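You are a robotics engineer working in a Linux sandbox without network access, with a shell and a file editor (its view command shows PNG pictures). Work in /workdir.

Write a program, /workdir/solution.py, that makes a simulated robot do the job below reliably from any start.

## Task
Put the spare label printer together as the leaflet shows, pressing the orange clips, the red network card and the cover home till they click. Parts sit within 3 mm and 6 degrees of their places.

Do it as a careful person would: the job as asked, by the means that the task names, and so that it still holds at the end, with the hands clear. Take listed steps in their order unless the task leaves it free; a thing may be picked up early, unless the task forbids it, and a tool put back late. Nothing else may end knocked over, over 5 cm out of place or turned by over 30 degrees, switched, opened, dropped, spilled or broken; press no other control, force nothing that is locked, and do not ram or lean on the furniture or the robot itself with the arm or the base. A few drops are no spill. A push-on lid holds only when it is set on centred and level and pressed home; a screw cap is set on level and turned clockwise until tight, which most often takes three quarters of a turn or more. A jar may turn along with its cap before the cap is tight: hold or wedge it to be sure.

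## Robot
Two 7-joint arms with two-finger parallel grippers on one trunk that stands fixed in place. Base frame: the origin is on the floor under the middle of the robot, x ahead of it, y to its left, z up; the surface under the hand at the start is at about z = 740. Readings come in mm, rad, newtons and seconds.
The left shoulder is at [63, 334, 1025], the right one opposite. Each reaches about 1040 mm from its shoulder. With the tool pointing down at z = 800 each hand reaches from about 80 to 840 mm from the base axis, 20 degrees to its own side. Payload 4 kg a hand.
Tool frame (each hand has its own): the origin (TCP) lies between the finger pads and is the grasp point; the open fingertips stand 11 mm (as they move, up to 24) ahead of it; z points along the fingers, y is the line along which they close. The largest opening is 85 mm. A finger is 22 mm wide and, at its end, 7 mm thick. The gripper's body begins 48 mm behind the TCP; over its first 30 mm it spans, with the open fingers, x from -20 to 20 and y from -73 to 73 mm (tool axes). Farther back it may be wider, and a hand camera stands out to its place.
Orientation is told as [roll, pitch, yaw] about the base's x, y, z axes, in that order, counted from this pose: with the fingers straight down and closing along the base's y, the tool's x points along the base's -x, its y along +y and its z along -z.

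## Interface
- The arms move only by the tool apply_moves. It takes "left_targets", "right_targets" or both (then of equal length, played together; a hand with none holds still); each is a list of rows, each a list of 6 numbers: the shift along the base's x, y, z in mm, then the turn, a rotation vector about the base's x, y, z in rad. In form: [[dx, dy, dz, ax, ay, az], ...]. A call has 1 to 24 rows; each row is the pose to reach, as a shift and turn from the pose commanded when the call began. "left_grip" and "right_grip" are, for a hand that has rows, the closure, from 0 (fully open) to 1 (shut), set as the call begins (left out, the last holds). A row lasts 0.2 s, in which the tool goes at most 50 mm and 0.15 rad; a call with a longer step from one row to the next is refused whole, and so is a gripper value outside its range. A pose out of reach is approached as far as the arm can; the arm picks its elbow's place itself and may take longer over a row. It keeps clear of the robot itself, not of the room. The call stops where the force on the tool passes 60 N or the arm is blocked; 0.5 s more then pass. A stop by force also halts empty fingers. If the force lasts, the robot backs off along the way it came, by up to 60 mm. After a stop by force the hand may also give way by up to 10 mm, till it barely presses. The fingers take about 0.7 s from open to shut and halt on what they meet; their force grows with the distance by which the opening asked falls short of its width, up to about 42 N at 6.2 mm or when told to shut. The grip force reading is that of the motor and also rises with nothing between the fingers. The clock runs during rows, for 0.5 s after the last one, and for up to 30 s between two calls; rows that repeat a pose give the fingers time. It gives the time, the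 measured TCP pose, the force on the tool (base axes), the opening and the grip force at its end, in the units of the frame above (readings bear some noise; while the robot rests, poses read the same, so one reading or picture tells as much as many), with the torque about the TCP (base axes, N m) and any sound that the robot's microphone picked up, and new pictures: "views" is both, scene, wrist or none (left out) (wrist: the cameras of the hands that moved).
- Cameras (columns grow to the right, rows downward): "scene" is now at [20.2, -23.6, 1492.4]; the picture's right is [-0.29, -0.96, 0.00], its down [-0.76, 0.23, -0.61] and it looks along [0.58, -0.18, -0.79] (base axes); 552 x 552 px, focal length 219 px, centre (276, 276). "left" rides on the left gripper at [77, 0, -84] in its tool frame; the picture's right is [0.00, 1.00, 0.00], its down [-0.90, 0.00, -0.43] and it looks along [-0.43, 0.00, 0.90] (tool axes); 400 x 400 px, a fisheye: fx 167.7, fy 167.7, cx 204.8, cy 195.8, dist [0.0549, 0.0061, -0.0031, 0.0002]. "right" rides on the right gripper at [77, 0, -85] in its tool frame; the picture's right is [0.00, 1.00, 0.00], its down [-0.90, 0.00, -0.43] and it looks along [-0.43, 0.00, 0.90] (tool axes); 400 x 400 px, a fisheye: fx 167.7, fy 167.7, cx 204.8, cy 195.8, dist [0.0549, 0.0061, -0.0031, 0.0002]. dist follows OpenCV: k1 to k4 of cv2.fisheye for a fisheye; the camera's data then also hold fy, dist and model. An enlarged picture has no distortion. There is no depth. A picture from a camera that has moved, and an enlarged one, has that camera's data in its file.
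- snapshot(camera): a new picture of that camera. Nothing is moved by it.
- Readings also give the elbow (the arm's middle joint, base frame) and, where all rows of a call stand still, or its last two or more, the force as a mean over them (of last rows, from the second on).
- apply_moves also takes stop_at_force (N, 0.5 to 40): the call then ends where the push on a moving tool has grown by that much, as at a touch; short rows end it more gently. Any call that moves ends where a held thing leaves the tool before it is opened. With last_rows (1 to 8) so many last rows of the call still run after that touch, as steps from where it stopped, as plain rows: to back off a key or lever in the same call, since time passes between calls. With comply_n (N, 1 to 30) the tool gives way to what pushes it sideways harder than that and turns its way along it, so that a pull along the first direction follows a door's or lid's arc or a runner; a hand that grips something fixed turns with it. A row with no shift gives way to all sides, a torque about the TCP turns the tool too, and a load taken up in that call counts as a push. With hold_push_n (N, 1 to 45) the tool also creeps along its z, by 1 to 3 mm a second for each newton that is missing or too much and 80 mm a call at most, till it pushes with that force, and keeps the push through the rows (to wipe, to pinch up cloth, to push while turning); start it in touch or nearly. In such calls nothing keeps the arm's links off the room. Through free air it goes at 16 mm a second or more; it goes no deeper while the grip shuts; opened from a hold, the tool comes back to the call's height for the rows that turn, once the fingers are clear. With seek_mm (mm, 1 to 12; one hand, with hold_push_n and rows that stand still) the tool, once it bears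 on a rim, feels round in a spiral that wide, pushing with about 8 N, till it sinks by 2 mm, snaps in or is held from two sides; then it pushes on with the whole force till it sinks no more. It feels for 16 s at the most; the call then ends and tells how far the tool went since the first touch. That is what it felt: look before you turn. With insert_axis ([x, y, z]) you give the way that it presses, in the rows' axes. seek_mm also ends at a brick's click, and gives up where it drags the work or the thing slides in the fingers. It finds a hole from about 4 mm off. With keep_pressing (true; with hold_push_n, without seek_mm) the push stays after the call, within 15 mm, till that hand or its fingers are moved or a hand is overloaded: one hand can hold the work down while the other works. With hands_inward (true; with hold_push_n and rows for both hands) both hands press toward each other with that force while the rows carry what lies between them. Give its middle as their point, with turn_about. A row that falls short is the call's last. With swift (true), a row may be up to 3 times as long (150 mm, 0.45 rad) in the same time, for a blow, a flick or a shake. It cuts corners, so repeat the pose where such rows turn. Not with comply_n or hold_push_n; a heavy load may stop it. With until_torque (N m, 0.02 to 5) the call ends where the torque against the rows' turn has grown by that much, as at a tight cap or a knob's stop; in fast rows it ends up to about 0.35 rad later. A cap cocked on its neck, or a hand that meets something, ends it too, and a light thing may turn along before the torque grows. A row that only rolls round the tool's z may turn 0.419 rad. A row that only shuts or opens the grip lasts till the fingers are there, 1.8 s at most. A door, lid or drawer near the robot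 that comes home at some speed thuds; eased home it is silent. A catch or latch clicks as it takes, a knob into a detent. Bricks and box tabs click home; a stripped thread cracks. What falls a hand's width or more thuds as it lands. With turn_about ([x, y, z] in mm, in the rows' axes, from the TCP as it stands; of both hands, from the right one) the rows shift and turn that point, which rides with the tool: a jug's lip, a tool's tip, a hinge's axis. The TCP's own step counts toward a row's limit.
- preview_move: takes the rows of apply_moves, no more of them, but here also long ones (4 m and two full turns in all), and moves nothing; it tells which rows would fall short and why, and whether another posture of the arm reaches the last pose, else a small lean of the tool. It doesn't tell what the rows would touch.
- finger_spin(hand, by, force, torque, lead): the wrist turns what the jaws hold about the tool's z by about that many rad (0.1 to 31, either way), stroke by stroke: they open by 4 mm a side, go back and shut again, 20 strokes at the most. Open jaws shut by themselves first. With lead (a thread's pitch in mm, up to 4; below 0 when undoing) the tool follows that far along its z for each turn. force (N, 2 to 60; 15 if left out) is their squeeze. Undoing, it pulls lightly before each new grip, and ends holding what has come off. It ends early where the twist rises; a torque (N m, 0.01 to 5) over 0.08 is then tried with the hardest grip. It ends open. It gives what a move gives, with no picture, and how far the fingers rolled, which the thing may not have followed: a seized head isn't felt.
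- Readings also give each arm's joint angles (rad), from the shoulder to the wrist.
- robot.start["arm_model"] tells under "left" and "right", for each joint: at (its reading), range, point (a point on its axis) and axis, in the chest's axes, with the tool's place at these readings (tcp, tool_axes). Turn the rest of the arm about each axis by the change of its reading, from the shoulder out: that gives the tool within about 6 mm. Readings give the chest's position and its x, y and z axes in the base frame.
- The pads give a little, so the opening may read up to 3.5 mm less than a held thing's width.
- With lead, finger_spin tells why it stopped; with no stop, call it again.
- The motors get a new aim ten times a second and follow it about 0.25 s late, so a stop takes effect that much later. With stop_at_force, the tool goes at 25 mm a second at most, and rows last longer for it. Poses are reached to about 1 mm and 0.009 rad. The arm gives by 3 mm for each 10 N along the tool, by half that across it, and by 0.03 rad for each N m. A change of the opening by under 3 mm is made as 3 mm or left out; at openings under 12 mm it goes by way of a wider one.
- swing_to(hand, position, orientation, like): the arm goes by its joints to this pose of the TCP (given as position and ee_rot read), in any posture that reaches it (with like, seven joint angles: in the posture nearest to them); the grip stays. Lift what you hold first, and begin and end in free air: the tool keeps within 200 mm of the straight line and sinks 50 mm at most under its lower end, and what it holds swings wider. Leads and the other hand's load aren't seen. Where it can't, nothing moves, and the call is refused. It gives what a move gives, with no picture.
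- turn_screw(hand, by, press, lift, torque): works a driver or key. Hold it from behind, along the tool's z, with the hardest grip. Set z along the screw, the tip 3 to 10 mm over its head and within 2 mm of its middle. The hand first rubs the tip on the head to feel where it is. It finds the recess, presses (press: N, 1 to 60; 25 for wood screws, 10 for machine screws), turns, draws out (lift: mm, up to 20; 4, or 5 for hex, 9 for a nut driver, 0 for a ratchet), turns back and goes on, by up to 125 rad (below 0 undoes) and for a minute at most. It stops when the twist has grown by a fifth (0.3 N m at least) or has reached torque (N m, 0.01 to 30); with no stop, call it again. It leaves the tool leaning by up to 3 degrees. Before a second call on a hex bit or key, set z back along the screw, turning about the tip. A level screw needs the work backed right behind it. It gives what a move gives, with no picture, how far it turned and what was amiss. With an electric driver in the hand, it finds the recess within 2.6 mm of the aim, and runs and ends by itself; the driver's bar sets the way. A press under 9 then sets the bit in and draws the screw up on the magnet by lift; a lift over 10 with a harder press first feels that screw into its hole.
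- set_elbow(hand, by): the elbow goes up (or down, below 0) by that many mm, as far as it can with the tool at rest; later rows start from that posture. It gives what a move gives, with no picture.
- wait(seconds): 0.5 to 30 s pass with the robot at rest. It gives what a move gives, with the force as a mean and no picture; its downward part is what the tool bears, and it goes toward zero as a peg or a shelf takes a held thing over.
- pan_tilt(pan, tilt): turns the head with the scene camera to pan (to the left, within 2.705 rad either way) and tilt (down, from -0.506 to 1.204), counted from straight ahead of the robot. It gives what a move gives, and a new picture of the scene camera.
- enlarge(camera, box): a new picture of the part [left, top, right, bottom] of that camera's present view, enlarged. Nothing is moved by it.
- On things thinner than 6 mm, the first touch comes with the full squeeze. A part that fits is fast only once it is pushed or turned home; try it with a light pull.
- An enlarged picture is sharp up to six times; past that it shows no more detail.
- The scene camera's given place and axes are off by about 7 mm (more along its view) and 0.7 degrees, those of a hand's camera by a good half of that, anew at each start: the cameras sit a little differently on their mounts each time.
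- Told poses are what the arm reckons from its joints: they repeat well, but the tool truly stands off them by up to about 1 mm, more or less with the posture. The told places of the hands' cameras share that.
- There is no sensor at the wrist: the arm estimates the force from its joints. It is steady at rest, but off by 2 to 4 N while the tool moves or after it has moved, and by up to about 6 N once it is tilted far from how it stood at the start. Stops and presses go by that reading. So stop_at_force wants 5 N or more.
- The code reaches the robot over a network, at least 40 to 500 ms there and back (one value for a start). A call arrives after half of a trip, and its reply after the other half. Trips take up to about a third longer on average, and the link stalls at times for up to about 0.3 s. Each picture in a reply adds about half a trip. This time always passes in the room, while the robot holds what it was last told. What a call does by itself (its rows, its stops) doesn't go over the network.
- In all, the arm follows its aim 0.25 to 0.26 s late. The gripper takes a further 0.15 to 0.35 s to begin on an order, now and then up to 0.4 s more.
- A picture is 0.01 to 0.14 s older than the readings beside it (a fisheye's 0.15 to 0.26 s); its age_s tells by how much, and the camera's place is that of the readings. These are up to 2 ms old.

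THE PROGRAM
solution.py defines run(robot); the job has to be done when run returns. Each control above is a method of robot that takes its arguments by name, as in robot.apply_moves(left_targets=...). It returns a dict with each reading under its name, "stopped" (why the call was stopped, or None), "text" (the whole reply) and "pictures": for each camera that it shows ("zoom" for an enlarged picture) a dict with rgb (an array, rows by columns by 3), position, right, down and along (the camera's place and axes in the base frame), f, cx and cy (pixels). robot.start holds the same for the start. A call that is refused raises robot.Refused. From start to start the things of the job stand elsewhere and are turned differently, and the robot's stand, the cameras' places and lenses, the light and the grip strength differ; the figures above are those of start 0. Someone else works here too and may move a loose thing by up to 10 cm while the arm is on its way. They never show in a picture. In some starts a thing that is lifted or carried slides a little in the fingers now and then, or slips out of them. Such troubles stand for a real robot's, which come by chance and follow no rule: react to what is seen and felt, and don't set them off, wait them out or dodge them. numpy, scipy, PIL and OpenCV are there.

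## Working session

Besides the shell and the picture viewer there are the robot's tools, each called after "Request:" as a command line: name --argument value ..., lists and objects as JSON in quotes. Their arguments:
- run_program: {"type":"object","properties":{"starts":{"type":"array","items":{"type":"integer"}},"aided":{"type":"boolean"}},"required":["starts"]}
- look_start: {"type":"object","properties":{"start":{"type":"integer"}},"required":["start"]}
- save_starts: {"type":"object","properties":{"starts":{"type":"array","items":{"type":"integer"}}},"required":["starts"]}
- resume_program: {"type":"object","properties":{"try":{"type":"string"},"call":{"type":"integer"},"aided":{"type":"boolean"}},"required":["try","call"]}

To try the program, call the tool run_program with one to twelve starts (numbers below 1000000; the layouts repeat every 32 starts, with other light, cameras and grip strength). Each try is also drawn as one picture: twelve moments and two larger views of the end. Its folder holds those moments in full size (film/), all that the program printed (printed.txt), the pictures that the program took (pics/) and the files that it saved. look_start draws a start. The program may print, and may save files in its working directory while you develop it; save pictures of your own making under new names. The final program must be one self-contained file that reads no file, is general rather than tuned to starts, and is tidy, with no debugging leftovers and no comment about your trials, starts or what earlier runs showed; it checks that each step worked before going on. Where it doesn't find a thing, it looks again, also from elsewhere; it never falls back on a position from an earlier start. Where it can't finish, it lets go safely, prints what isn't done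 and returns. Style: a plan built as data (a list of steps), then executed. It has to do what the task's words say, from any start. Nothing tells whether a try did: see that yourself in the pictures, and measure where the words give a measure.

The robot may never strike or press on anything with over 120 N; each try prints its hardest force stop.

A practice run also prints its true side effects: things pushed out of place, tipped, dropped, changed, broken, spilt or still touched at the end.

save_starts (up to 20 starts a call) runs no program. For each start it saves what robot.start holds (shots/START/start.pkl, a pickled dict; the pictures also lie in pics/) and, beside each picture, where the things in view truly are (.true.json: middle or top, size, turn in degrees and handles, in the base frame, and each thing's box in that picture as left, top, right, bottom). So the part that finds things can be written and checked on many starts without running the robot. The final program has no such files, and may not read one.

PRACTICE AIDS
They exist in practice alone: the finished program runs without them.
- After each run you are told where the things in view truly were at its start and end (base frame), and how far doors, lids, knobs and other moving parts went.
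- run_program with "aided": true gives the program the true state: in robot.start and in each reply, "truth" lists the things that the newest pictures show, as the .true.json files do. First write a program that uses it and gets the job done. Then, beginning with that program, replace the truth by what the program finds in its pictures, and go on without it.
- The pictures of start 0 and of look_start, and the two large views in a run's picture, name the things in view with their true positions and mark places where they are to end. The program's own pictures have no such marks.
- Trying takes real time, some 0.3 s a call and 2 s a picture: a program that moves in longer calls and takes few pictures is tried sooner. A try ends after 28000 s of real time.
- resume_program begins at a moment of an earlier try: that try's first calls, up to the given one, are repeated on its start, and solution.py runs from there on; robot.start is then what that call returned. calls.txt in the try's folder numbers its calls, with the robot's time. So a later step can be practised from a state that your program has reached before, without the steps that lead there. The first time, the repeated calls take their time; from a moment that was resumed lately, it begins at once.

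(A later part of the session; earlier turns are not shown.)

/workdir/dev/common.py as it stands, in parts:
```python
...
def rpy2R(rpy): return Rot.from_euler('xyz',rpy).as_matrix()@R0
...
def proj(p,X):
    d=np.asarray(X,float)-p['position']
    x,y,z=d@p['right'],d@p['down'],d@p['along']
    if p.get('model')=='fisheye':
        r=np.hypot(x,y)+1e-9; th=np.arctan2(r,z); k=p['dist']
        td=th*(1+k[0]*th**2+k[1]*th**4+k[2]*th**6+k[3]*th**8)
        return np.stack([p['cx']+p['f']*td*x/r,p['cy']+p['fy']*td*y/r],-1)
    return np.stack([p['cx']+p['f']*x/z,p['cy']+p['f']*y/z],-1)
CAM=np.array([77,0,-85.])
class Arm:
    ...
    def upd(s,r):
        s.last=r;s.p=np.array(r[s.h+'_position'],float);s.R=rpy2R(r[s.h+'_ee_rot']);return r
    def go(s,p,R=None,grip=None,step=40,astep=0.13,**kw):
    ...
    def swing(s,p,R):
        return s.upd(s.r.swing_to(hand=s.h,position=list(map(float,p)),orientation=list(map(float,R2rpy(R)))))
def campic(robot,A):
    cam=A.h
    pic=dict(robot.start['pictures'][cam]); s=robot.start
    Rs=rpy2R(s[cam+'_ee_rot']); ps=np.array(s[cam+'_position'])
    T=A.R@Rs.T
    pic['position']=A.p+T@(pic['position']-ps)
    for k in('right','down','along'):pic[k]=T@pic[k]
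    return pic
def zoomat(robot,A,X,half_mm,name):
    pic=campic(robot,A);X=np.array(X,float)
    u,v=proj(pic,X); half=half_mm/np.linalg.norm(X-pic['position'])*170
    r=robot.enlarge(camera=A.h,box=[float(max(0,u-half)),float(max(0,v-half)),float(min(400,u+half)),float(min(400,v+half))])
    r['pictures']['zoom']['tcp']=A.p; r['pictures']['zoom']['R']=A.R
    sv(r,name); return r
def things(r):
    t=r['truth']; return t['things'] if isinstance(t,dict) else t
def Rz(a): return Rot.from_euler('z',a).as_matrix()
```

View /tmp/m.png

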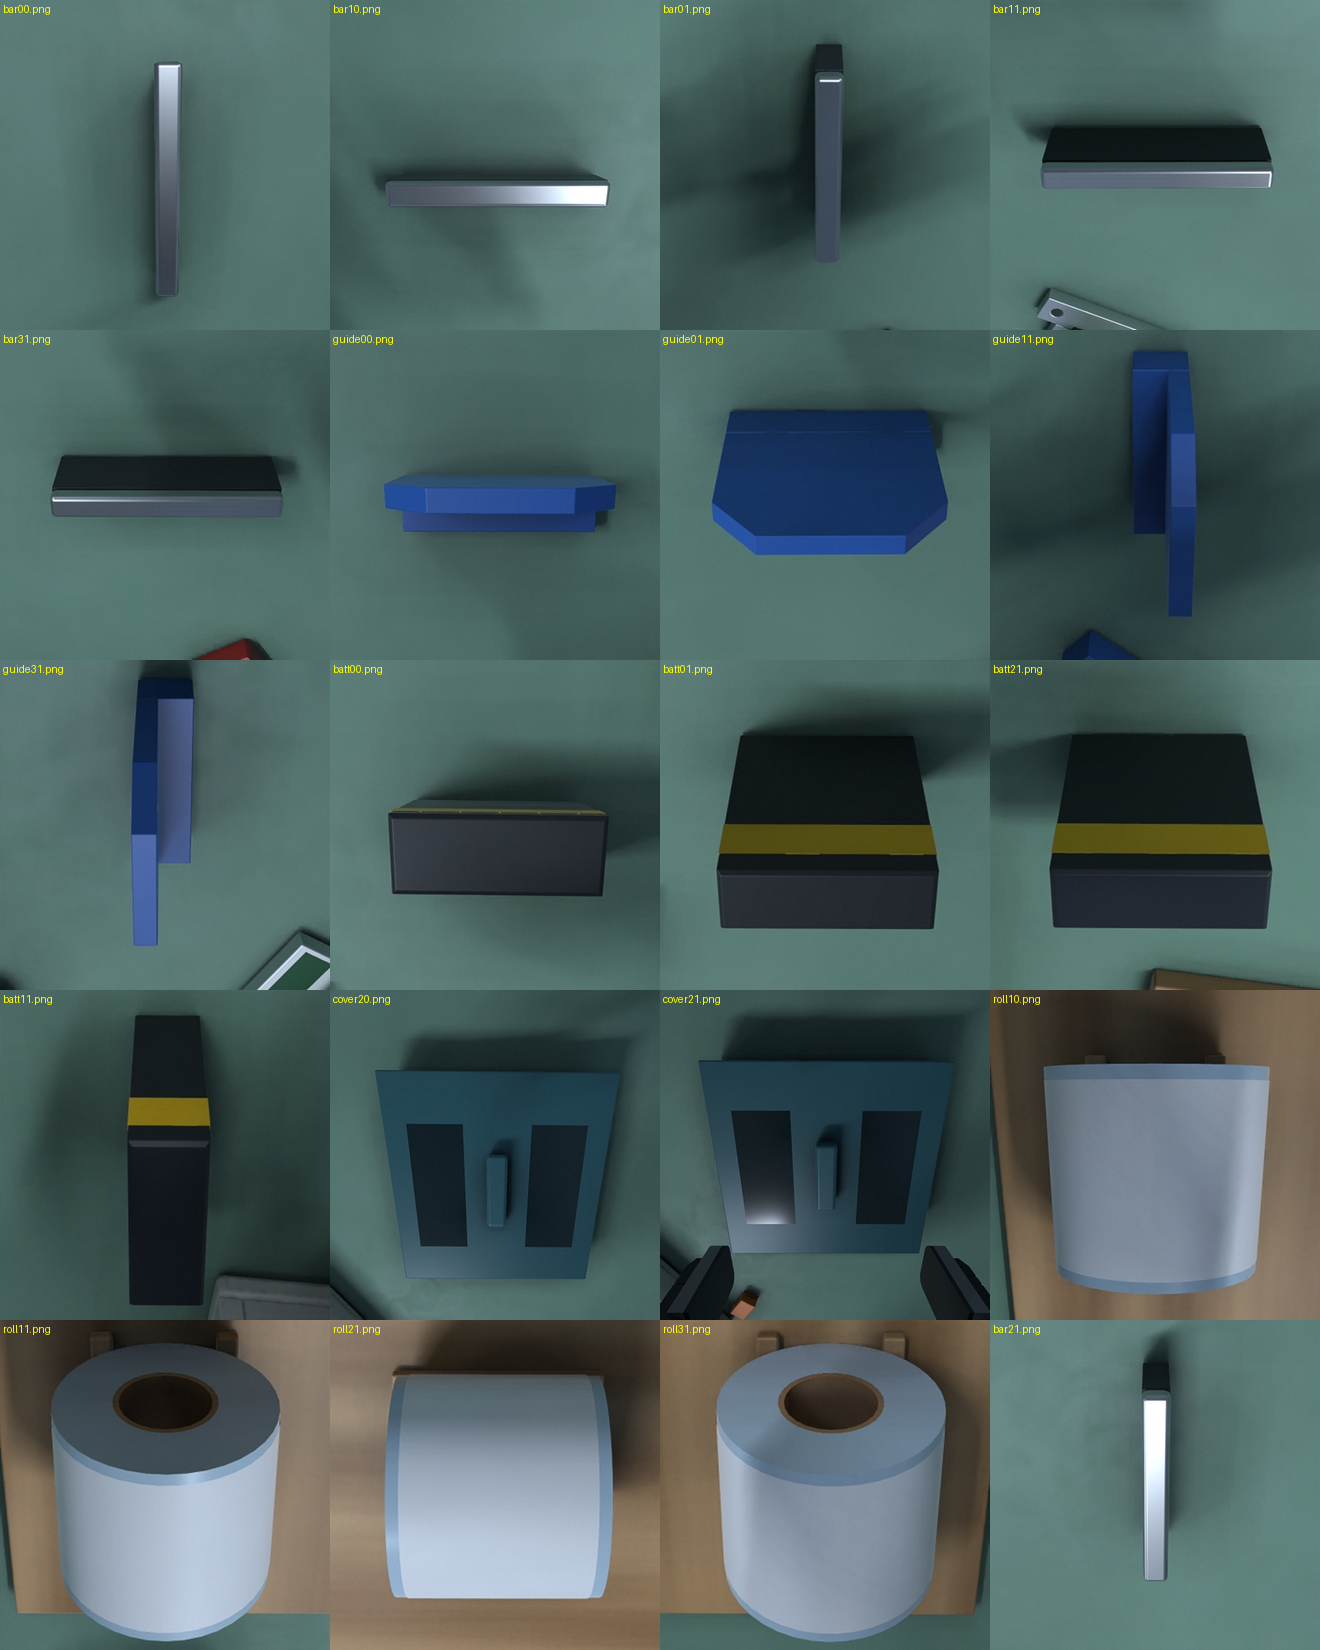

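```bash
cd /workdir; mkdir -p src; cat > src/a_geom.py <<'EOF'
import itertools
from collections import namedtuple

import cv2
import numpy as np
from scipy.spatial.transform import Rotation

# ---------------------------------------------------------------------------
# Geometry: poses are 4 x 4 matrices, lengths are in mm
# ---------------------------------------------------------------------------
UP = np.array([0.0, 0.0, 1.0])
HAND_DOWN = np.diag([-1.0, 1.0, -1.0])


def rot(vector):
    return Rotation.from_rotvec(np.array(vector, float)).as_matrix()


def rotvec(matrix):
    return Rotation.from_matrix(matrix).as_rotvec()


def rot_x(degrees):
    return rot([np.radians(degrees), 0, 0])


def rot_y(degrees):
    return rot([0, np.radians(degrees), 0])


def rot_z(degrees):
    return rot([0, 0, np.radians(degrees)])


def pose(position=(0, 0, 0), rotation=None):
    matrix = np.eye(4)
    matrix[:3, 3] = position
    if rotation is not None:
        matrix[:3, :3] = rotation
    return matrix


def inv(frame):
    return pose(-frame[:3, :3].T @ frame[:3, 3], frame[:3, :3].T)


def carry(frame, points):
    return np.asarray(points, float) @ frame[:3, :3].T + frame[:3, 3]


def shifted(frame, by):
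    return pose(frame[:3, 3] + by, frame[:3, :3])


def unit(vectors):
    return vectors / np.maximum(np.linalg.norm(vectors, axis=-1, keepdims=True), 1e-9)


def gap(a, b):
    """The distance (mm) and the angle (degrees) between two poses."""
    return (np.linalg.norm(a[:3, 3] - b[:3, 3]),
            np.degrees(np.linalg.norm(rotvec(a[:3, :3] @ b[:3, :3].T))))


def heading(vector):
    return np.degrees(np.arctan2(vector[1], vector[0]))


def between(a, b, share):
    turn = rot(share * rotvec(b[:3, :3] @ a[:3, :3].T))
    return pose(a[:3, 3] + share * (b[:3, 3] - a[:3, 3]), turn @ a[:3, :3])


# ---------------------------------------------------------------------------
# Shapes: unions of convex prisms
# ---------------------------------------------------------------------------
class Prism:
    """A convex outline drawn out along one axis; a rounded one has no lengthwise edges."""

    def __init__(self, colour, outline, axis, low, high, rounded=False):
        outline = np.array(outline, float)
        count = len(outline)
        across = [i for i in range(3) if i != axis]
        corners = np.zeros((2, count, 3))
        corners[:, :, across] = outline
        corners[0, :, axis], corners[1, :, axis] = sorted((low, high))
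        along = np.eye(3)[axis]
        sides = unit(np.cross(np.roll(corners[0], -1, 0) - corners[0], along))
        sides *= np.sign(sides[0] @ (corners[0, 0] - corners[0].mean(0)))
        self.colour, self.rounded = colour, rounded
        self.corners = corners.reshape(-1, 3)
        self.normals = np.vstack([sides, -along, along])
        self.offsets = (self.normals @ self.corners.T).max(1)
        self.faces = [corners[[0, 0, 1, 1], [i, (i + 1) % count, (i + 1) % count, i]]
                      for i in range(count)] + [corners[0], corners[1]]
        self.edges = []
        for i in range(count):
            j = (i + 1) % count
            self.edges.append((corners[0, i], corners[0, j], sides[i], -along, False))
            self.edges.append((corners[1, i], corners[1, j], sides[i], along, False))
            self.edges.append((corners[0, j], corners[1, j], sides[i], sides[j], rounded))


def box(colour, x, y, z):
    return Prism(colour, [(x[0], y[0]), (x[1], y[0]), (x[1], y[1]), (x[0], y[1])], 2, *z)


def rod(colour, axis, centre, radius, span, sides=16):
    angles = (np.arange(sides) + 0.5) * 2 * np.pi / sides
    outline = np.c_[np.cos(angles), np.sin(angles)] * radius * (1 + 3.3 / sides ** 2) + centre
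    return Prism(colour, outline, axis, *span, rounded=True)


def half(size, middle=0.0):
    return middle - size / 2, middle + size / 2


class Shape:
    """Prisms, with points sampled along their edges and over their surface."""

    def __init__(self, prisms, edge_step=2.0, skin_step=3.0):
        self.prisms = prisms
        self.corners = np.vstack([p.corners for p in prisms])
        self.low, self.high = self.corners.min(0), self.corners.max(0)
        self.middle = (self.low + self.high) / 2
        self.radius = np.linalg.norm(self.corners - self.middle, axis=1).max()
        rows = []
        for index, prism in enumerate(prisms):
            for a, b, first, second, outline_only in prism.edges:
                length = np.linalg.norm(b - a)
                count = max(1, round(length / edge_step)) if length > 0.7 else 0
                for share in (np.arange(count) + 0.5) / max(count, 1):
                    rows.append(np.r_[a + share * (b - a), (b - a) / length, first, second, outline_only, index])
        rows = np.array(rows)
        rows = rows[self.distance(rows[:, :3] + 0.1 * (rows[:, 6:9] + rows[:, 9:12])) > 0]
        self.edge_points, self.edge_ways = rows[:, :3], rows[:, 3:6]
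        self.edge_normals = rows[:, 6:9], rows[:, 9:12]
        self.outline_only, self.edge_prism = rows[:, 12] > 0, rows[:, 13].astype(int)
        skin = [np.c_[points, np.tile(np.r_[normal, index], (len(points), 1))]
                for index, prism in enumerate(prisms)
                for face, normal in zip(prism.faces, prism.normals)
                for points in [face_points(face, normal, prism, skin_step)]]
        skin = np.vstack(skin)
        skin = skin[self.distance(skin[:, :3] + 0.02 * skin[:, 3:6]) > 0]
        self.skin, self.skin_normals = skin[:, :3], skin[:, 3:6]
        self.skin_colours = np.array([prisms[int(i)].colour for i in skin[:, 6]])

    def distance(self, points):
        """How far points lie outside (a lower bound; negative inside)."""
        return np.min([(points @ p.normals.T - p.offsets).max(1) for p in self.prisms], axis=0)

    def hides(self, eye, points, slack=0.6):
        """Which of the points the shape hides from the eye."""
        rays = points - eye
        reach = 1 - slack / np.linalg.norm(rays, axis=1)
        hidden = np.zeros(len(points), bool)
        for prism in self.prisms:
            rate = prism.normals @ rays.T
            rate[np.abs(rate) < 1e-9] = 1e-9
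            where = (prism.offsets - 0.02 - prism.normals @ eye)[:, None] / rate
            enter = np.where(rate < 0, where, 0).max(0)
            hidden |= enter < np.minimum(np.where(rate > 0, where, 1).min(0), reach)
        return hidden

    def visible_edges(self, eye):
        rays = eye - self.edge_points
        first, second = ((n * rays).sum(1) > 0 for n in self.edge_normals)
        chosen = np.flatnonzero(np.where(self.outline_only, first != second, first | second))
        return chosen[~self.hides(eye, self.edge_points[chosen])]


def face_points(face, normal, prism, step):
    """A grid of points on one face of a prism."""
    u = unit(face[1] - face[0])
    v = np.cross(normal, u)
    ticks = []
    for way in (u, v):
        low, high = ((face - face[0]) @ way).min(), ((face - face[0]) @ way).max()
        count = max(1, round((high - low) / step)) if high - low > 0.7 else 0
        ticks.append(low + (np.arange(count) + 0.5) * (high - low) / max(count, 1))
    points = face[0] + (ticks[0][:, None, None] * u + ticks[1][None, :, None] * v).reshape(-1, 3)
    return points[(points @ prism.normals.T - prism.offsets).max(1) < 1e-3]


EOF
cat > src/c_view.py <<'EOF'
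# ---------------------------------------------------------------------------
# Pictures, and fitting shapes to the edges in them
# ---------------------------------------------------------------------------
class View:
    """A picture with its camera; mount is the camera's true pose seen from its told pose."""

    def __init__(self, picture, mount=None):
        self.rgb = picture["rgb"]
        axes = np.array([picture["right"], picture["down"], picture["along"]], float).T
        self.told = pose(picture["position"], Rotation.from_matrix(axes).as_matrix())
        self.mount = np.eye(4) if mount is None else mount
        self.focal = picture["f"]
        self.centre = np.array([picture["cx"], picture["cy"]]) - 0.5
        self.bend = picture["dist"] if picture.get("model") == "fisheye" else None
        self.tones = cv2.GaussianBlur(np.log(self.rgb.astype(np.float32) + 20), (0, 0), 0.7)
        self.screens = []

    @property
    def frame(self):
        return self.told @ self.mount

    @property
    def eye(self):
        return self.frame[:3, 3]

    def pixels(self, local):
        if self.bend is None:
            return self.centre + self.focal * local[..., :2] / np.maximum(local[..., 2:], 1.0)
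        off = np.linalg.norm(local[..., :2], axis=-1, keepdims=True) + 1e-9
        angle = np.arctan2(off, local[..., 2:])
        bent = angle * (1 + sum(k * angle ** (2 * i + 2) for i, k in enumerate(self.bend)))
        return self.centre + self.focal * bent * local[..., :2] / off

    def project(self, points):
        return self.pixels(carry(inv(self.frame), points))

    def rays(self, pixels):
        flat = (np.asarray(pixels, float) - self.centre) / self.focal
        if self.bend is not None:
            bent = np.linalg.norm(flat, axis=-1, keepdims=True) + 1e-9
            angle = bent
            for _ in range(6):
                angle = bent / (1 + sum(k * angle ** (2 * i + 2) for i, k in enumerate(self.bend)))
            flat = flat / bent * np.tan(np.minimum(angle, 1.5))
        return unit(np.concatenate([flat, np.ones_like(flat[..., :1])], -1)) @ self.frame[:3, :3].T

    def ground(self, pixels, height):
        rays = self.rays(pixels)
        return self.eye + rays * (height - self.eye[2]) / np.minimum(rays[..., 2:], -1e-3)

    def shows(self, pixels, margin=2):
        return np.all((pixels >= margin) & (pixels <= np.array(self.rgb.shape[1::-1]) - 1 - margin), axis=-1)

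    def screened(self, points, screens=()):
        """Which of the points lie behind the view's own screens, or the given (shape, pose) pairs."""
        hidden = np.zeros(len(points), bool)
        for shape, frame in (*self.screens, *screens):
            back = inv(frame)
            hidden |= shape.hides(carry(back, self.eye), carry(back, points))
        return hidden


def sample(image, pixels):
    flat = pixels.reshape(len(pixels), -1, 2).astype(np.float32)
    values = cv2.remap(image, flat[..., 0], flat[..., 1], cv2.INTER_LINEAR, borderMode=cv2.BORDER_REPLICATE)
    return values.reshape(pixels.shape[:-1] + image.shape[2:])


class Trace:
    """The visible edge points of a shape in one view, and the picture's edges near each."""

    def __init__(self, view, shape, frame, reach, screens=()):
        chosen = shape.visible_edges(carry(inv(frame), view.eye))
        world = carry(frame, shape.edge_points[chosen])
        pixels = view.project(world)
        keep = view.shows(pixels, 4)
        keep[keep] = ~view.screened(world[keep], screens)
        chosen, world, pixels = chosen[keep], world[keep], pixels[keep]
        ways = view.project(world + 0.5 * shape.edge_ways[chosen] @ frame[:3, :3].T) - pixels
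        self.view, self.chosen, self.points, self.pixels = view, chosen, shape.edge_points[chosen], pixels
        self.normals = unit(ways)[:, ::-1] * [1, -1]
        self.scale = 1 / np.linalg.norm(
            np.cross(view.rays(pixels + self.normals), world - view.eye), axis=1)
        self.peaks, self.strengths = np.zeros((2, len(chosen), 4))
        if len(chosen):
            self.find_peaks(unit(ways), int(np.clip(reach * np.median(self.scale), 3, 40)) + 2)

    def find_peaks(self, ways, span):
        steps = np.arange(-span, span + 1.0)
        line = self.pixels[:, None] + steps[None, :, None] * self.normals[:, None]
        profile = sum(sample(self.view.tones, line + k * ways[:, None]) for k in (-2, -1, 0, 1, 2)) / 5
        slope = np.linalg.norm(profile[:, 2:] - profile[:, :-2], axis=2)
        before, here, after = slope[:, :-2], slope[:, 1:-1], slope[:, 2:]
        height = np.where((here > before) & (here >= after) & self.view.shows(line[:, 2:-2]), here, 0)
        place = steps[2:-2] + 0.5 * (before - after) / np.minimum(before - 2 * here + after, -1e-6)
        best = np.argsort(-height, axis=1)[:, :4]
        self.peaks = np.take_along_axis(place, best, 1)
        height = np.take_along_axis(height, best, 1)
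        self.strengths = np.clip((height - 0.04) / 0.25, 0, 1)

    def offsets(self, frame, mount=None):
        """How far (pixels) each point has moved along its normal, with the shape at this pose."""
        camera = self.view.frame if mount is None else self.view.told @ mount
        moved = self.view.pixels(carry(inv(camera) @ frame, self.points))
        return ((moved - self.pixels) * self.normals).sum(1)

    def pull(self, offsets, width):
        """Each point's miss (mm) from its likeliest edge, and the trust in that edge."""
        miss = (self.peaks - offsets[:, None]) / self.scale[:, None]
        spread = np.maximum(width, 0.7 / self.scale)[:, None]
        trust = self.strengths * np.exp(-0.5 * (miss / spread) ** 2)
        best = trust.argmax(1)[:, None]
        return np.take_along_axis(miss, best, 1)[:, 0], np.take_along_axis(trust, best, 1)[:, 0]


def settle(measure, count, prior, widths):
    """Robust least squares over count numbers that start at zero.

    measure(values) gives the offsets of each trace; prior holds the numbers' expected spread.
    Returns the numbers, and the share of the edge points that found their edge.
    """
    values = np.zeros(count)
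    support = 0.0
    for width in widths:
        traces = measure(values, width)
        if not sum(len(t.points) for t, _ in traces):
            return values, 0.0
        start = values.copy()
        base = [offsets(start) for _, offsets in traces]
        slopes = [np.stack([(offsets(start + 1e-2 * step) - zero) / (1e-2 * t.scale) for step in np.eye(count)], 1)
                  for (t, offsets), zero in zip(traces, base)]
        for _ in range(6):
            matrix, vector = np.diag(1 / prior ** 2), -values / prior ** 2
            trusts = []
            for (trace, _), zero, slope in zip(traces, base, slopes):
                miss, trust = trace.pull(zero + trace.scale * (slope @ (values - start)), width)
                weight = trust / max(width, 0.5) ** 2 / 4
                matrix += slope.T @ (weight[:, None] * slope)
                vector += slope.T @ (weight * miss)
                trusts.append(trust)
            values += np.linalg.solve(matrix, vector)
        support = np.concatenate(trusts).mean()
    return values, support


def nudged(frame, pivot, values):
    """The pose shifted by values[:3] (mm) and turned by values[3:] (degrees) about the pivot."""
    return pose(pivot + values[:3], rot(np.radians(values[3:6]))) @ shifted(frame, -pivot)


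ON_BENCH = np.array([8, 8, 0.01, 0.01, 0.01, 10])
ANY_WAY = np.array([8, 8, 8, 10, 10, 10.0])


def fit(views, shape, frame, freedom=ON_BENCH, widths=(2.0, 1.0, 0.5, 0.4), screens=()):
    """Refine a shape's pose on the edges in the views; gives the pose and its support (0 to 1)."""
    pivot = carry(frame, shape.middle)

    def measure(values, width):
        traces = [Trace(v, shape, nudged(frame, pivot, values), 2.5 * width, screens) for v in views]
        return [(t, lambda x, t=t: t.offsets(nudged(frame, pivot, x))) for t in traces]

    values, support = settle(measure, 6, np.asarray(freedom, float), widths)
    return nudged(frame, pivot, values), support


def fit_mount(views, shape, frame, mount, widths):
    """Refine both a shape's pose on the bench and the camera's mount, from views taken all round it."""
    pivot = carry(frame, shape.middle)

    def remounted(values):
        return mount @ pose(values[6:9], rot(np.radians(values[9:])))

    def measure(values, width):
        for view in views:
            view.mount = remounted(values)
        traces = [Trace(v, shape, nudged(frame, pivot, values), 2.5 * width) for v in views]
        return [(t, lambda x, t=t: t.offsets(nudged(frame, pivot, x), remounted(x))) for t in traces]

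    values, support = settle(measure, 12, np.r_[ON_BENCH, 4, 4, 4, 0.6, 0.6, 0.6], widths)
    for view in views:
        view.mount = remounted(values)
    return nudged(frame, pivot, values), remounted(values), support


EOF
cat > dev/tools.py <<'EOF'
import json,glob,sys,os,time
from PIL import Image, ImageDraw
_src=''.join(open(f).read() for f in sorted(glob.glob('/workdir/src/*.py')))
exec(compile(_src,'src','exec'))
def loadv(name,mount=None):
    name=name.replace('.png','')
    p=json.load(open(name+'.json')); p['rgb']=np.array(Image.open(name+'.png').convert('RGB'))
    v=View(p,mount); v.name=os.path.basename(name); v.meta=p
    return v
def overlay(v,items,scale=2,gamma=0.7):
    im=(255*(v.rgb/255.)**gamma).astype(np.uint8)
    im=cv2.resize(im,None,fx=scale,fy=scale,interpolation=cv2.INTER_CUBIC)
    cols=[(255,0,255),(255,255,0),(0,255,255),(255,0,0),(0,255,0)]
    for k,(sh,fr) in enumerate(items):
        ch=sh.visible_edges(carry(inv(fr),v.eye)); w=carry(fr,sh.edge_points[ch])
        if not len(w): continue
        w=w[~v.screened(w,[it for j,it in enumerate(items) if j!=k])]
        for p in v.project(w):
            x,y=(p+.5)*scale-.5
            if 0<=x<im.shape[1]-1 and 0<=y<im.shape[0]-1: im[int(round(y)),int(round(x))]=cols[k%5]; 
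            if scale>=2 and 0<=x<im.shape[1]-2 and 0<=y<im.shape[0]-2: im[int(y):int(y)+2,int(x):int(x)+2]=cols[k%5]
    cv2.putText(im,getattr(v,'name',''),(3,12),0,0.4,(255,255,0))
    return im
def ortho(v,frame,axis,level,r1,r2,ppm=6,gamma=0.6,grid=10):
    a=np.arange(r1[0],r1[1],1/ppm); b=np.arange(r2[1],r2[0],-1/ppm)
    A,B=np.meshgrid(a,b); P=np.zeros(A.shape+(3,)); ac=[i for i in range(3) if i!=axis]
    P[...,ac[0]]=A;P[...,ac[1]]=B;P[...,axis]=level
    px=v.project(carry(frame,P)).astype(np.float32)
    im=cv2.remap(v.rgb,px[...,0],px[...,1],cv2.INTER_CUBIC)
    im=(255*(im/255.)**gamma).astype(np.uint8)
    for x in range(int(np.ceil(r1[0]/grid)*grid),int(r1[1]),grid):
        u=int(round((x-r1[0])*ppm)); im[::4,u]=(255,255,0); cv2.putText(im,str(x),(u+1,10),0,0.33,(255,255,0))
    for y in range(int(np.ceil(r2[0]/grid)*grid),int(r2[1]),grid):
        u=min(int(round((r2[1]-y)*ppm)),im.shape[0]-1); im[u,::4]=(255,255,0); cv2.putText(im,str(y),(1,u-2),0,0.33,(255,255,0))
    cv2.putText(im,f"{getattr(v,'name','')} {'xyz'[axis]}={level}",(30,24),0,0.4,(0,255,255))
    return im
def grid(ims,cols,out='/tmp/m.png'):
    h=max(i.shape[0] for i in ims);w=max(i.shape[1] for i in ims);rows=-(-len(ims)//cols)
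    M=np.zeros((h*rows,w*cols,3),np.uint8)
    for k,i in enumerate(ims): M[(k//cols)*h:(k//cols)*h+i.shape[0],(k%cols)*w:(k%cols)*w+i.shape[1]]=i
    Image.fromarray(M).save(out)
def ps(T): return f"{np.round(T[:3,3],2)} rot {np.round(Rotation.from_matrix(T[:3,:3]).as_euler('xyz',degrees=True),2)}"
EOF
cat > /tmp/t1.py <<'EOF'
exec(open('/workdir/dev/tools.py').read())
V=[loadv(f) for f in sorted(glob.glob('runs/006_start11/b?_?.png'))]
S=Shape([box('grey',(-84,-80),(-76,104),(0,52)),box('grey',(80,84),(-76,104),(0,52)),box('grey',(-84,84),(100,104),(0,52)),box('grey',(-84,-45),(-104,-78),(0,50)),box('grey',(45,84),(-104,-78),(0,50)),box('grey',(-84,84),(-104,104),(0,4))])
F=pose([601,-320,740],rot_z(-90))
F,M,s=fit_mount(V,S,F,np.eye(4),(4,3,2,1,.5))
print(ps(F),ps(M),s)
grid([overlay(v,[(S,F)],1) for v in V[:20]],5)
EOF
time python3 /tmp/t1.py
```

```text
[ 602.27 -320.89  740.  ] rot [ 1.000e-02 -1.000e-02 -9.011e+01] [-2.02  1.69 -7.99] rot [-0.11 -0.04  0.04] 0.511610357191385
real	0m4.649s
user	0m3.890s
sys	0m0.431s
```

View /tmp/m.png

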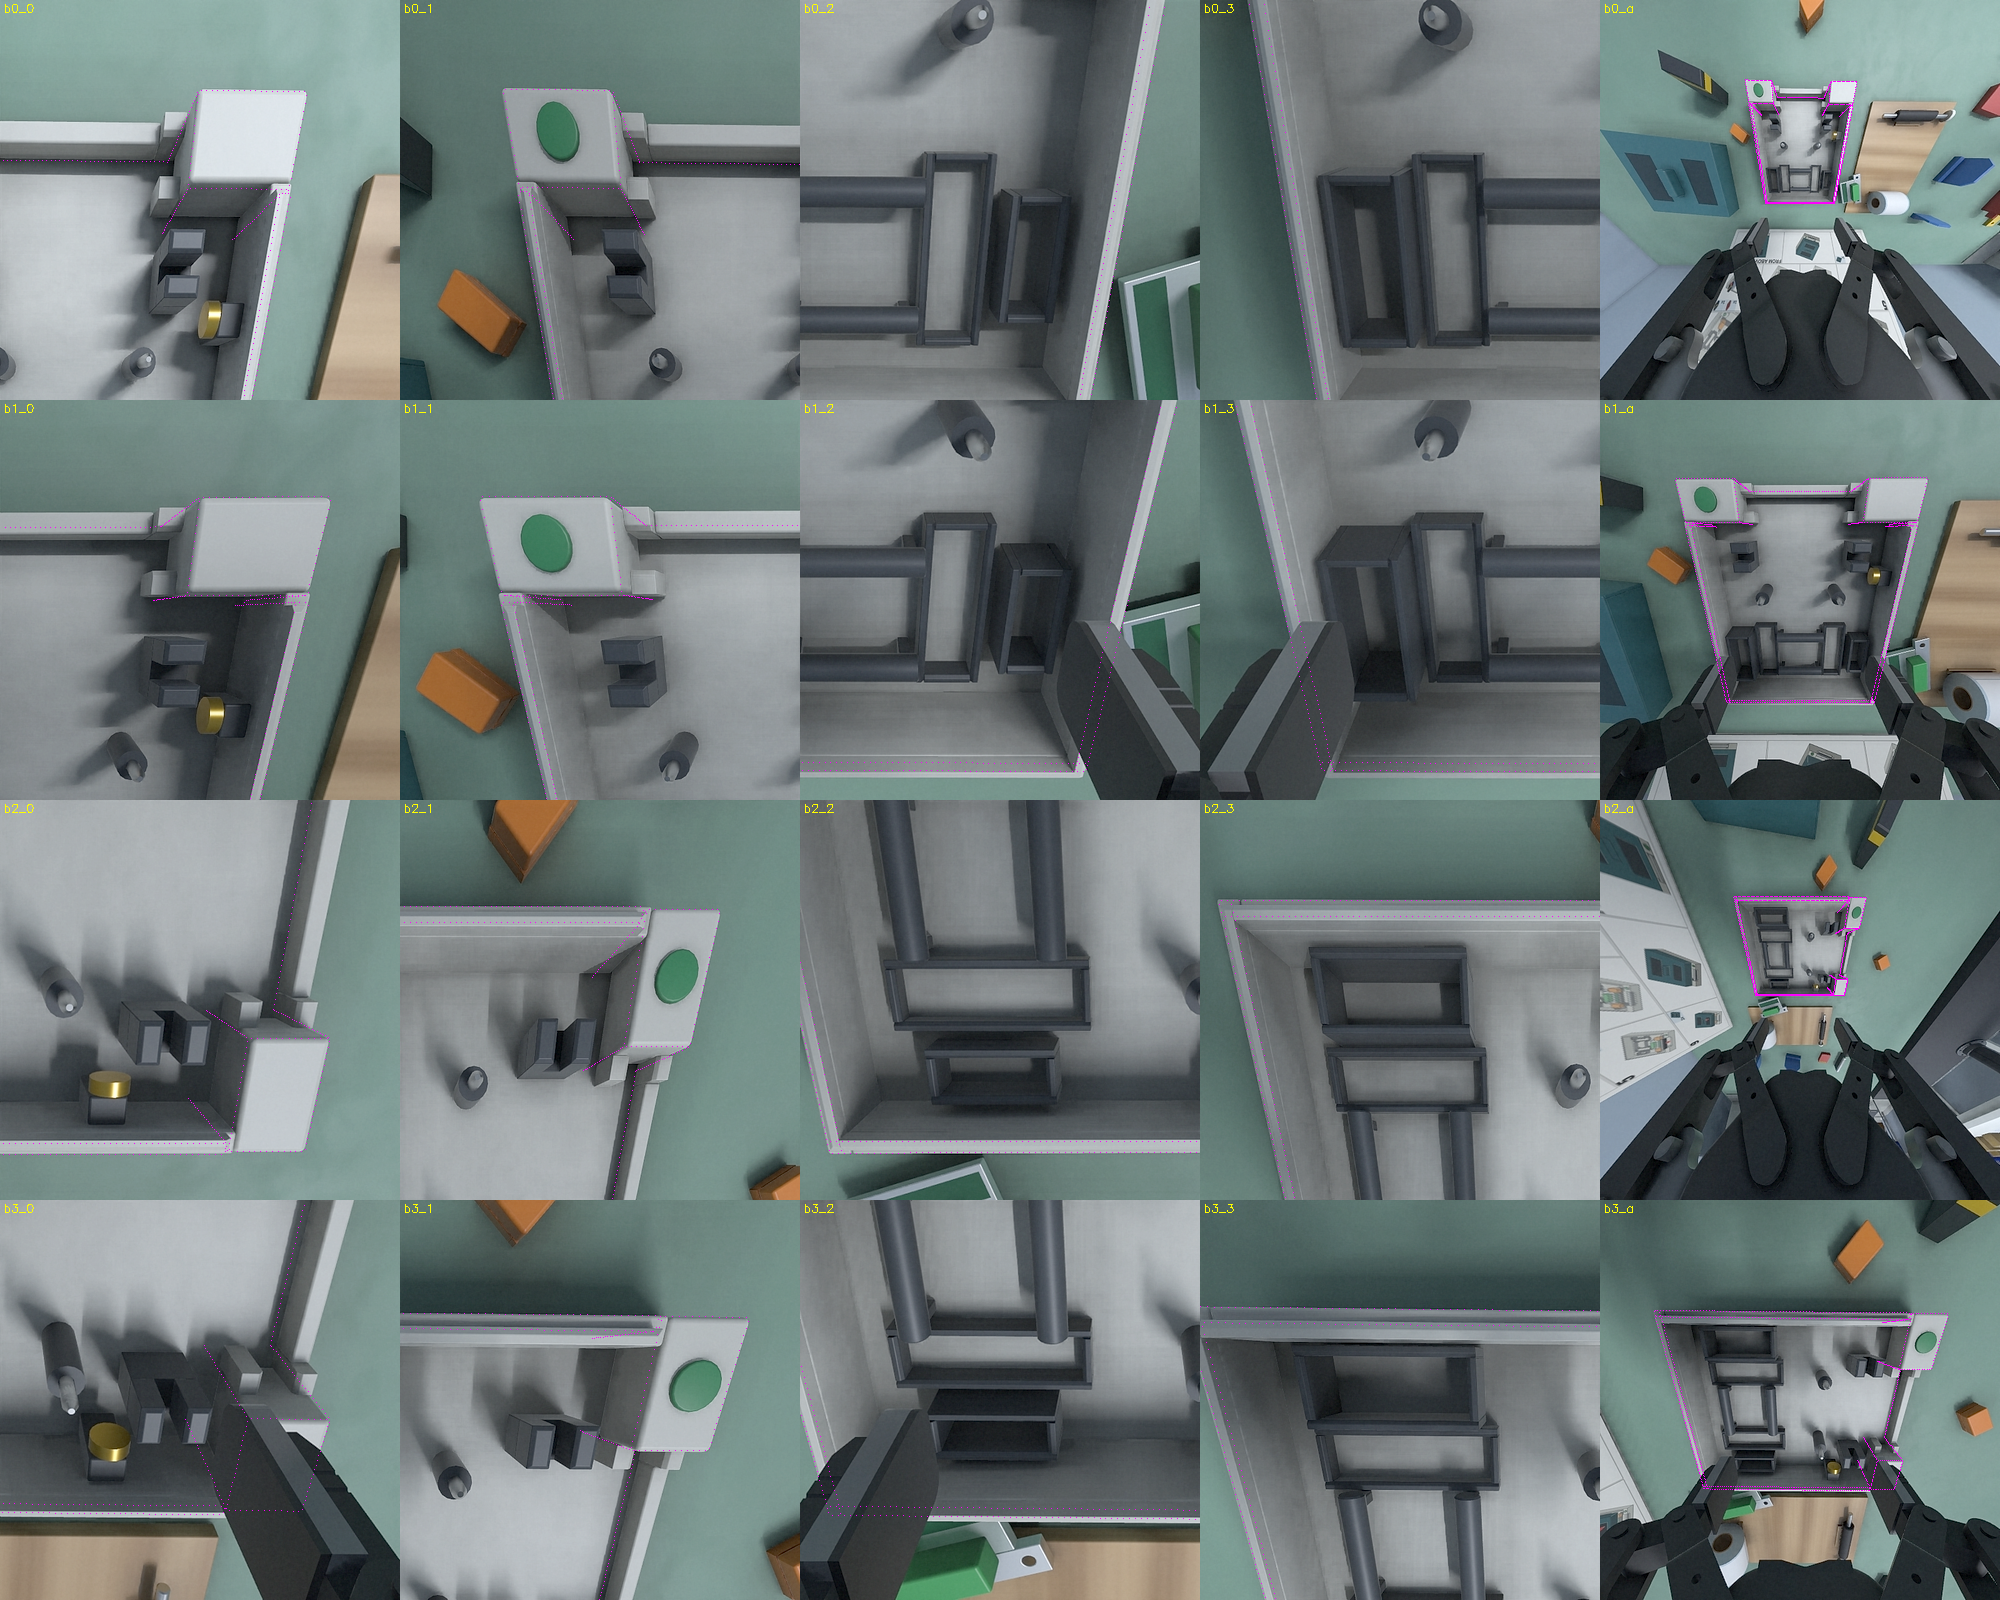

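```bash
cd /workdir; cat >> dev/tools.py <<'EOF'
def tri(V,F,obs):
    A=np.zeros((3,3));b=np.zeros(3);L=[]
    for n,px in obs.items():
        v=V[n];d=v.rays(np.array(px,float));P=np.eye(3)-np.outer(d,d);A+=P;b+=P@v.eye;L.append((P,v.eye))
    X=np.linalg.solve(A,b)
    return np.round(carry(inv(F),X),1),np.round([np.linalg.norm(P@(X-e)) for P,e in L],1)
EOF
cat > /tmp/t2.py <<'EOF'
exec(open('/workdir/dev/tools.py').read())
M=pose([-2.02,1.69,-7.99],rot(np.radians([-0.11,-0.04,0.04]))); F=pose([602.27,-320.89,740],rot_z(-90.11))
V={v.name:v for v in [loadv(f,M) for f in sorted(glob.glob('runs/006_start11/b?_?.png'))]}
P={'forkLf':{'b0_0':(187,239),'b1_0':(183,250),'b2_0':(194,242),'b3_0':(196,225)},
'forkLr':{'b0_0':(182,286),'b1_0':(180,294),'b2_0':(151,242),'b3_0':(151,225)},
'pinL':{'b0_0':(147,359),'b2_0':(70,207),'b3_0':(71,211)},
'postL':{'b0_0':(141,364),'b2_0':(65,199),'b3_0':(66,183),'b1_0':(131,364)},
'button':{'b0_1':(158,131),'b1_1':(146,143),'b2_1':(277,176),'b3_1':(296,185)},
'guideLfrontin':{'b0_2':(124,153),'b1_2':(124,122),'b2_2':(290,163),'b3_2':(291,137)},
'guideLrearout':{'b0_2':(179,344),'b1_2':(182,281),'b2_2':(94,230),'b3_2':(95,187)},
'cardfrontin':{'b0_2':(209,196),'b1_2':(212,170),'b2_2':(257,250),'b3_2':(259,215)},
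'cardrearout':{'b0_2':(253,322),'b1_2':(256,272),'b2_2':(132,303),'b3_2':(136,260)},
'battfrontout':{'b0_3':(116,176),'b1_3':(118,160),'b2_3':(266,148),'b3_3':(280,146)},
'battrearout':{'b0_3':(143,348),'b2_3':(109,147),'b3_3':(92,145)},
'pinion':{'b0_0':(211,319),'b2_0':(109,285),'b3_0':(109,240),'b1_0':(210,315)},
'slotLf':{'b0_0':(176,122),'b2_0':(303,210),'b3_0':(306,183)},
'slotLr':{'b0_0':(166,188),'b2_0':(248,210),'b3_0':(250,183)},
'corner':{'b0_0':(306,91),'b1_0':(330,99),'b2_0':(304,351)},
}
for k,o in P.items(): print(k,*tri(V,F,o))
EOF
time python3 /tmp/t2.py
```

```text
forkLf [-46.  -61.4  52.1] [0.7 0.4 0.7 0.2]
forkLr [-46.2 -47.1  52.4] [0.2 0.4 0.4 0. ]
pinL [-32.6 -19.9  63.9] [0.4 0.4 0.1]
postL [-32.8 -19.8  48.9] [0.8 0.5 0.3 0.4]
button [ 65.2 -91.9  53.2] [0.  0.1 0.2 0.1]
guideLfrontin [-24.6  15.8  32.1] [1.2 1.3 1.1 0.9]
guideLrearout [-49.1  84.6  27.6] [0.6 1.1 0.6 0.5]
cardfrontin [-51.4  27.5  40. ] [1.1 0.3 0.9 1. ]
cardrearout [-72.   71.2  38.1] [0.4 0.8 0.8 0.6]
battfrontout [74.5 21.2 44.8] [1.  0.8 0.4 1.5]
battrearout [74.5 78.7 44.6] [0.4 0.1 0.4]
pinion [-63.8 -37.5  39.2] [0.6 0.1 0.5 0.5]
slotLf [ -39.6 -100.5   38. ] [1.1 1.2 0.3]
slotLr [-38.4 -81.1  40.1] [0.4 0.5 0.2]
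corner [ -82.9 -103.    51.9] [0.1 0.1 0.2]
real	0m0.851s
user	0m0.895s
sys	0m0.086s
```

```bash
cd /workdir; cat > dev/e4.py <<'EOF'
def run(robot):
    A=Arm(robot,'right');L=Arm(robot,'left')
    L.go([400,450,1050])
    T={}
    for t in things(robot.start): T.setdefault(t['name'],t)
    b=T['spare printer base']; c=np.array(b['centre']); yb=np.radians(b['yaw']); c[2]=740
    Rb=Rz(yb)
    k=0
    feats=dict(fl=(-50,-52,40),fr=(44,-52,40),sl=(-52,-90,35),sr=(52,-90,35),pl=(-33,-20,45),cl=(-50,50,30),br=(50,50,30),mid=(0,50,25),wl=(-75,95,50),wr=(75,95,50))
    for yaw in (0,np.pi/2,np.pi-.01,-np.pi/2):
        R=rpy2R([0,0,yaw])
        for j,(off,side,h) in enumerate(((-30,0,870),(-120,50,850),(-120,-50,850),(-220,0,850))):
            cam=c+R@np.array([-off,side,0]); cam[2]=h+85
            p=cam-R@CAM
            try:
                if j==0: A.swing(p+[0,0,40],R)
            except robot.Refused: break
            if p[0]>800 or (yaw>3 and j==3): continue
            A.go(p,R); A.upd(robot.wait(seconds=0.5))
            zoomat(robot,A,c+[0,0,30],110,f'c{k:02d}_a')
            for n,f in feats.items():
                X=c+Rb@f
                u,v=proj(campic(robot,A),X)
                if v<235 and v>40: zoomat(robot,A,X,42,f'c{k:02d}_{n}')
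            k+=1
        A.go(A.p+[0,0,80])
EOF
cat dev/common.py dev/e4.py > solution.py
```

```text
(no output)
```

Request:
run_program --starts '[12]' --aided true

```text
start 12: the program ran to its end; ended at 77 s after 138 calls; force stops 0; side effects: none; picture: runs/008_start12/film.png
truly, at the start (base frame, mm): spare printer base middle [513.0, -357.0, 767.0], turned -1.0 degrees; platen roller middle [529.0, -103.0, 757.0], turned 0.0 degrees; print head middle [607.0, -65.0, 759.0], turned -4.0 degrees; peel bar middle [383.0, -219.0, 754.0], turned 177.0 degrees; narrow label roll middle [705.0, -105.0, 777.0], turned 0.0 degrees; roll guide middle [692.0, -232.0, 767.0], turned 108.0 degrees; roll guide middle [405.0, 21.0, 767.0], turned -146.0 degrees; battery pack middle [387.0, -493.0, 768.0], turned -171.0 degrees; bearing clip middle [434.0, -580.0, 748.0], turned -122.0 degrees; bearing clip middle [718.0, -362.0, 748.0], turned -52.0 degrees; network card middle [683.0, 70.0, 746.0], turned -155.0 degrees; spare printer cover middle [616.0, -653.0, 771.0], turned -168.0 degrees; thumb nut middle [515.0, 178.0, 748.0], turned 90.0 degrees; thumb nut middle [573.0, 178.0, 748.0], turned 90.0 degrees; thumb nut middle [515.0, 238.0, 748.0], turned 90.0 degrees; parts board middle [630.0, -105.0, 746.0], turned -90.0 degrees
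truly, at the end (base frame, mm): spare printer base middle [513.0, -357.0, 767.0], turned -1.0 degrees; platen roller middle [529.0, -103.0, 757.0], turned 0.0 degrees; print head middle [607.0, -65.0, 759.0], turned -4.0 degrees; peel bar middle [383.0, -219.0, 754.0], turned 177.0 degrees; narrow label roll middle [705.0, -105.0, 777.0], turned 0.0 degrees; roll guide middle [692.0, -232.0, 767.0], turned 108.0 degrees; roll guide middle [405.0, 21.0, 767.0], turned -146.0 degrees; battery pack middle [387.0, -493.0, 768.0], turned -171.0 degrees; bearing clip middle [434.0, -580.0, 748.0], turned -122.0 degrees; bearing clip middle [718.0, -362.0, 748.0], turned -52.0 degrees; network card middle [683.0, 70.0, 746.0], turned -155.0 degrees; spare printer cover middle [616.0, -653.0, 771.0], turned -168.0 degrees; parts board middle [630.0, -105.0, 746.0], turned -90.0 degrees; thumb nut middle [515.0, 238.0, 748.0], turned 90.0 degrees; guide rail middle [640.0, 355.0, 756.0], turned 0.0 degrees; thumb nut middle [573.0, 238.0, 748.0], turned 90.0 degrees
```

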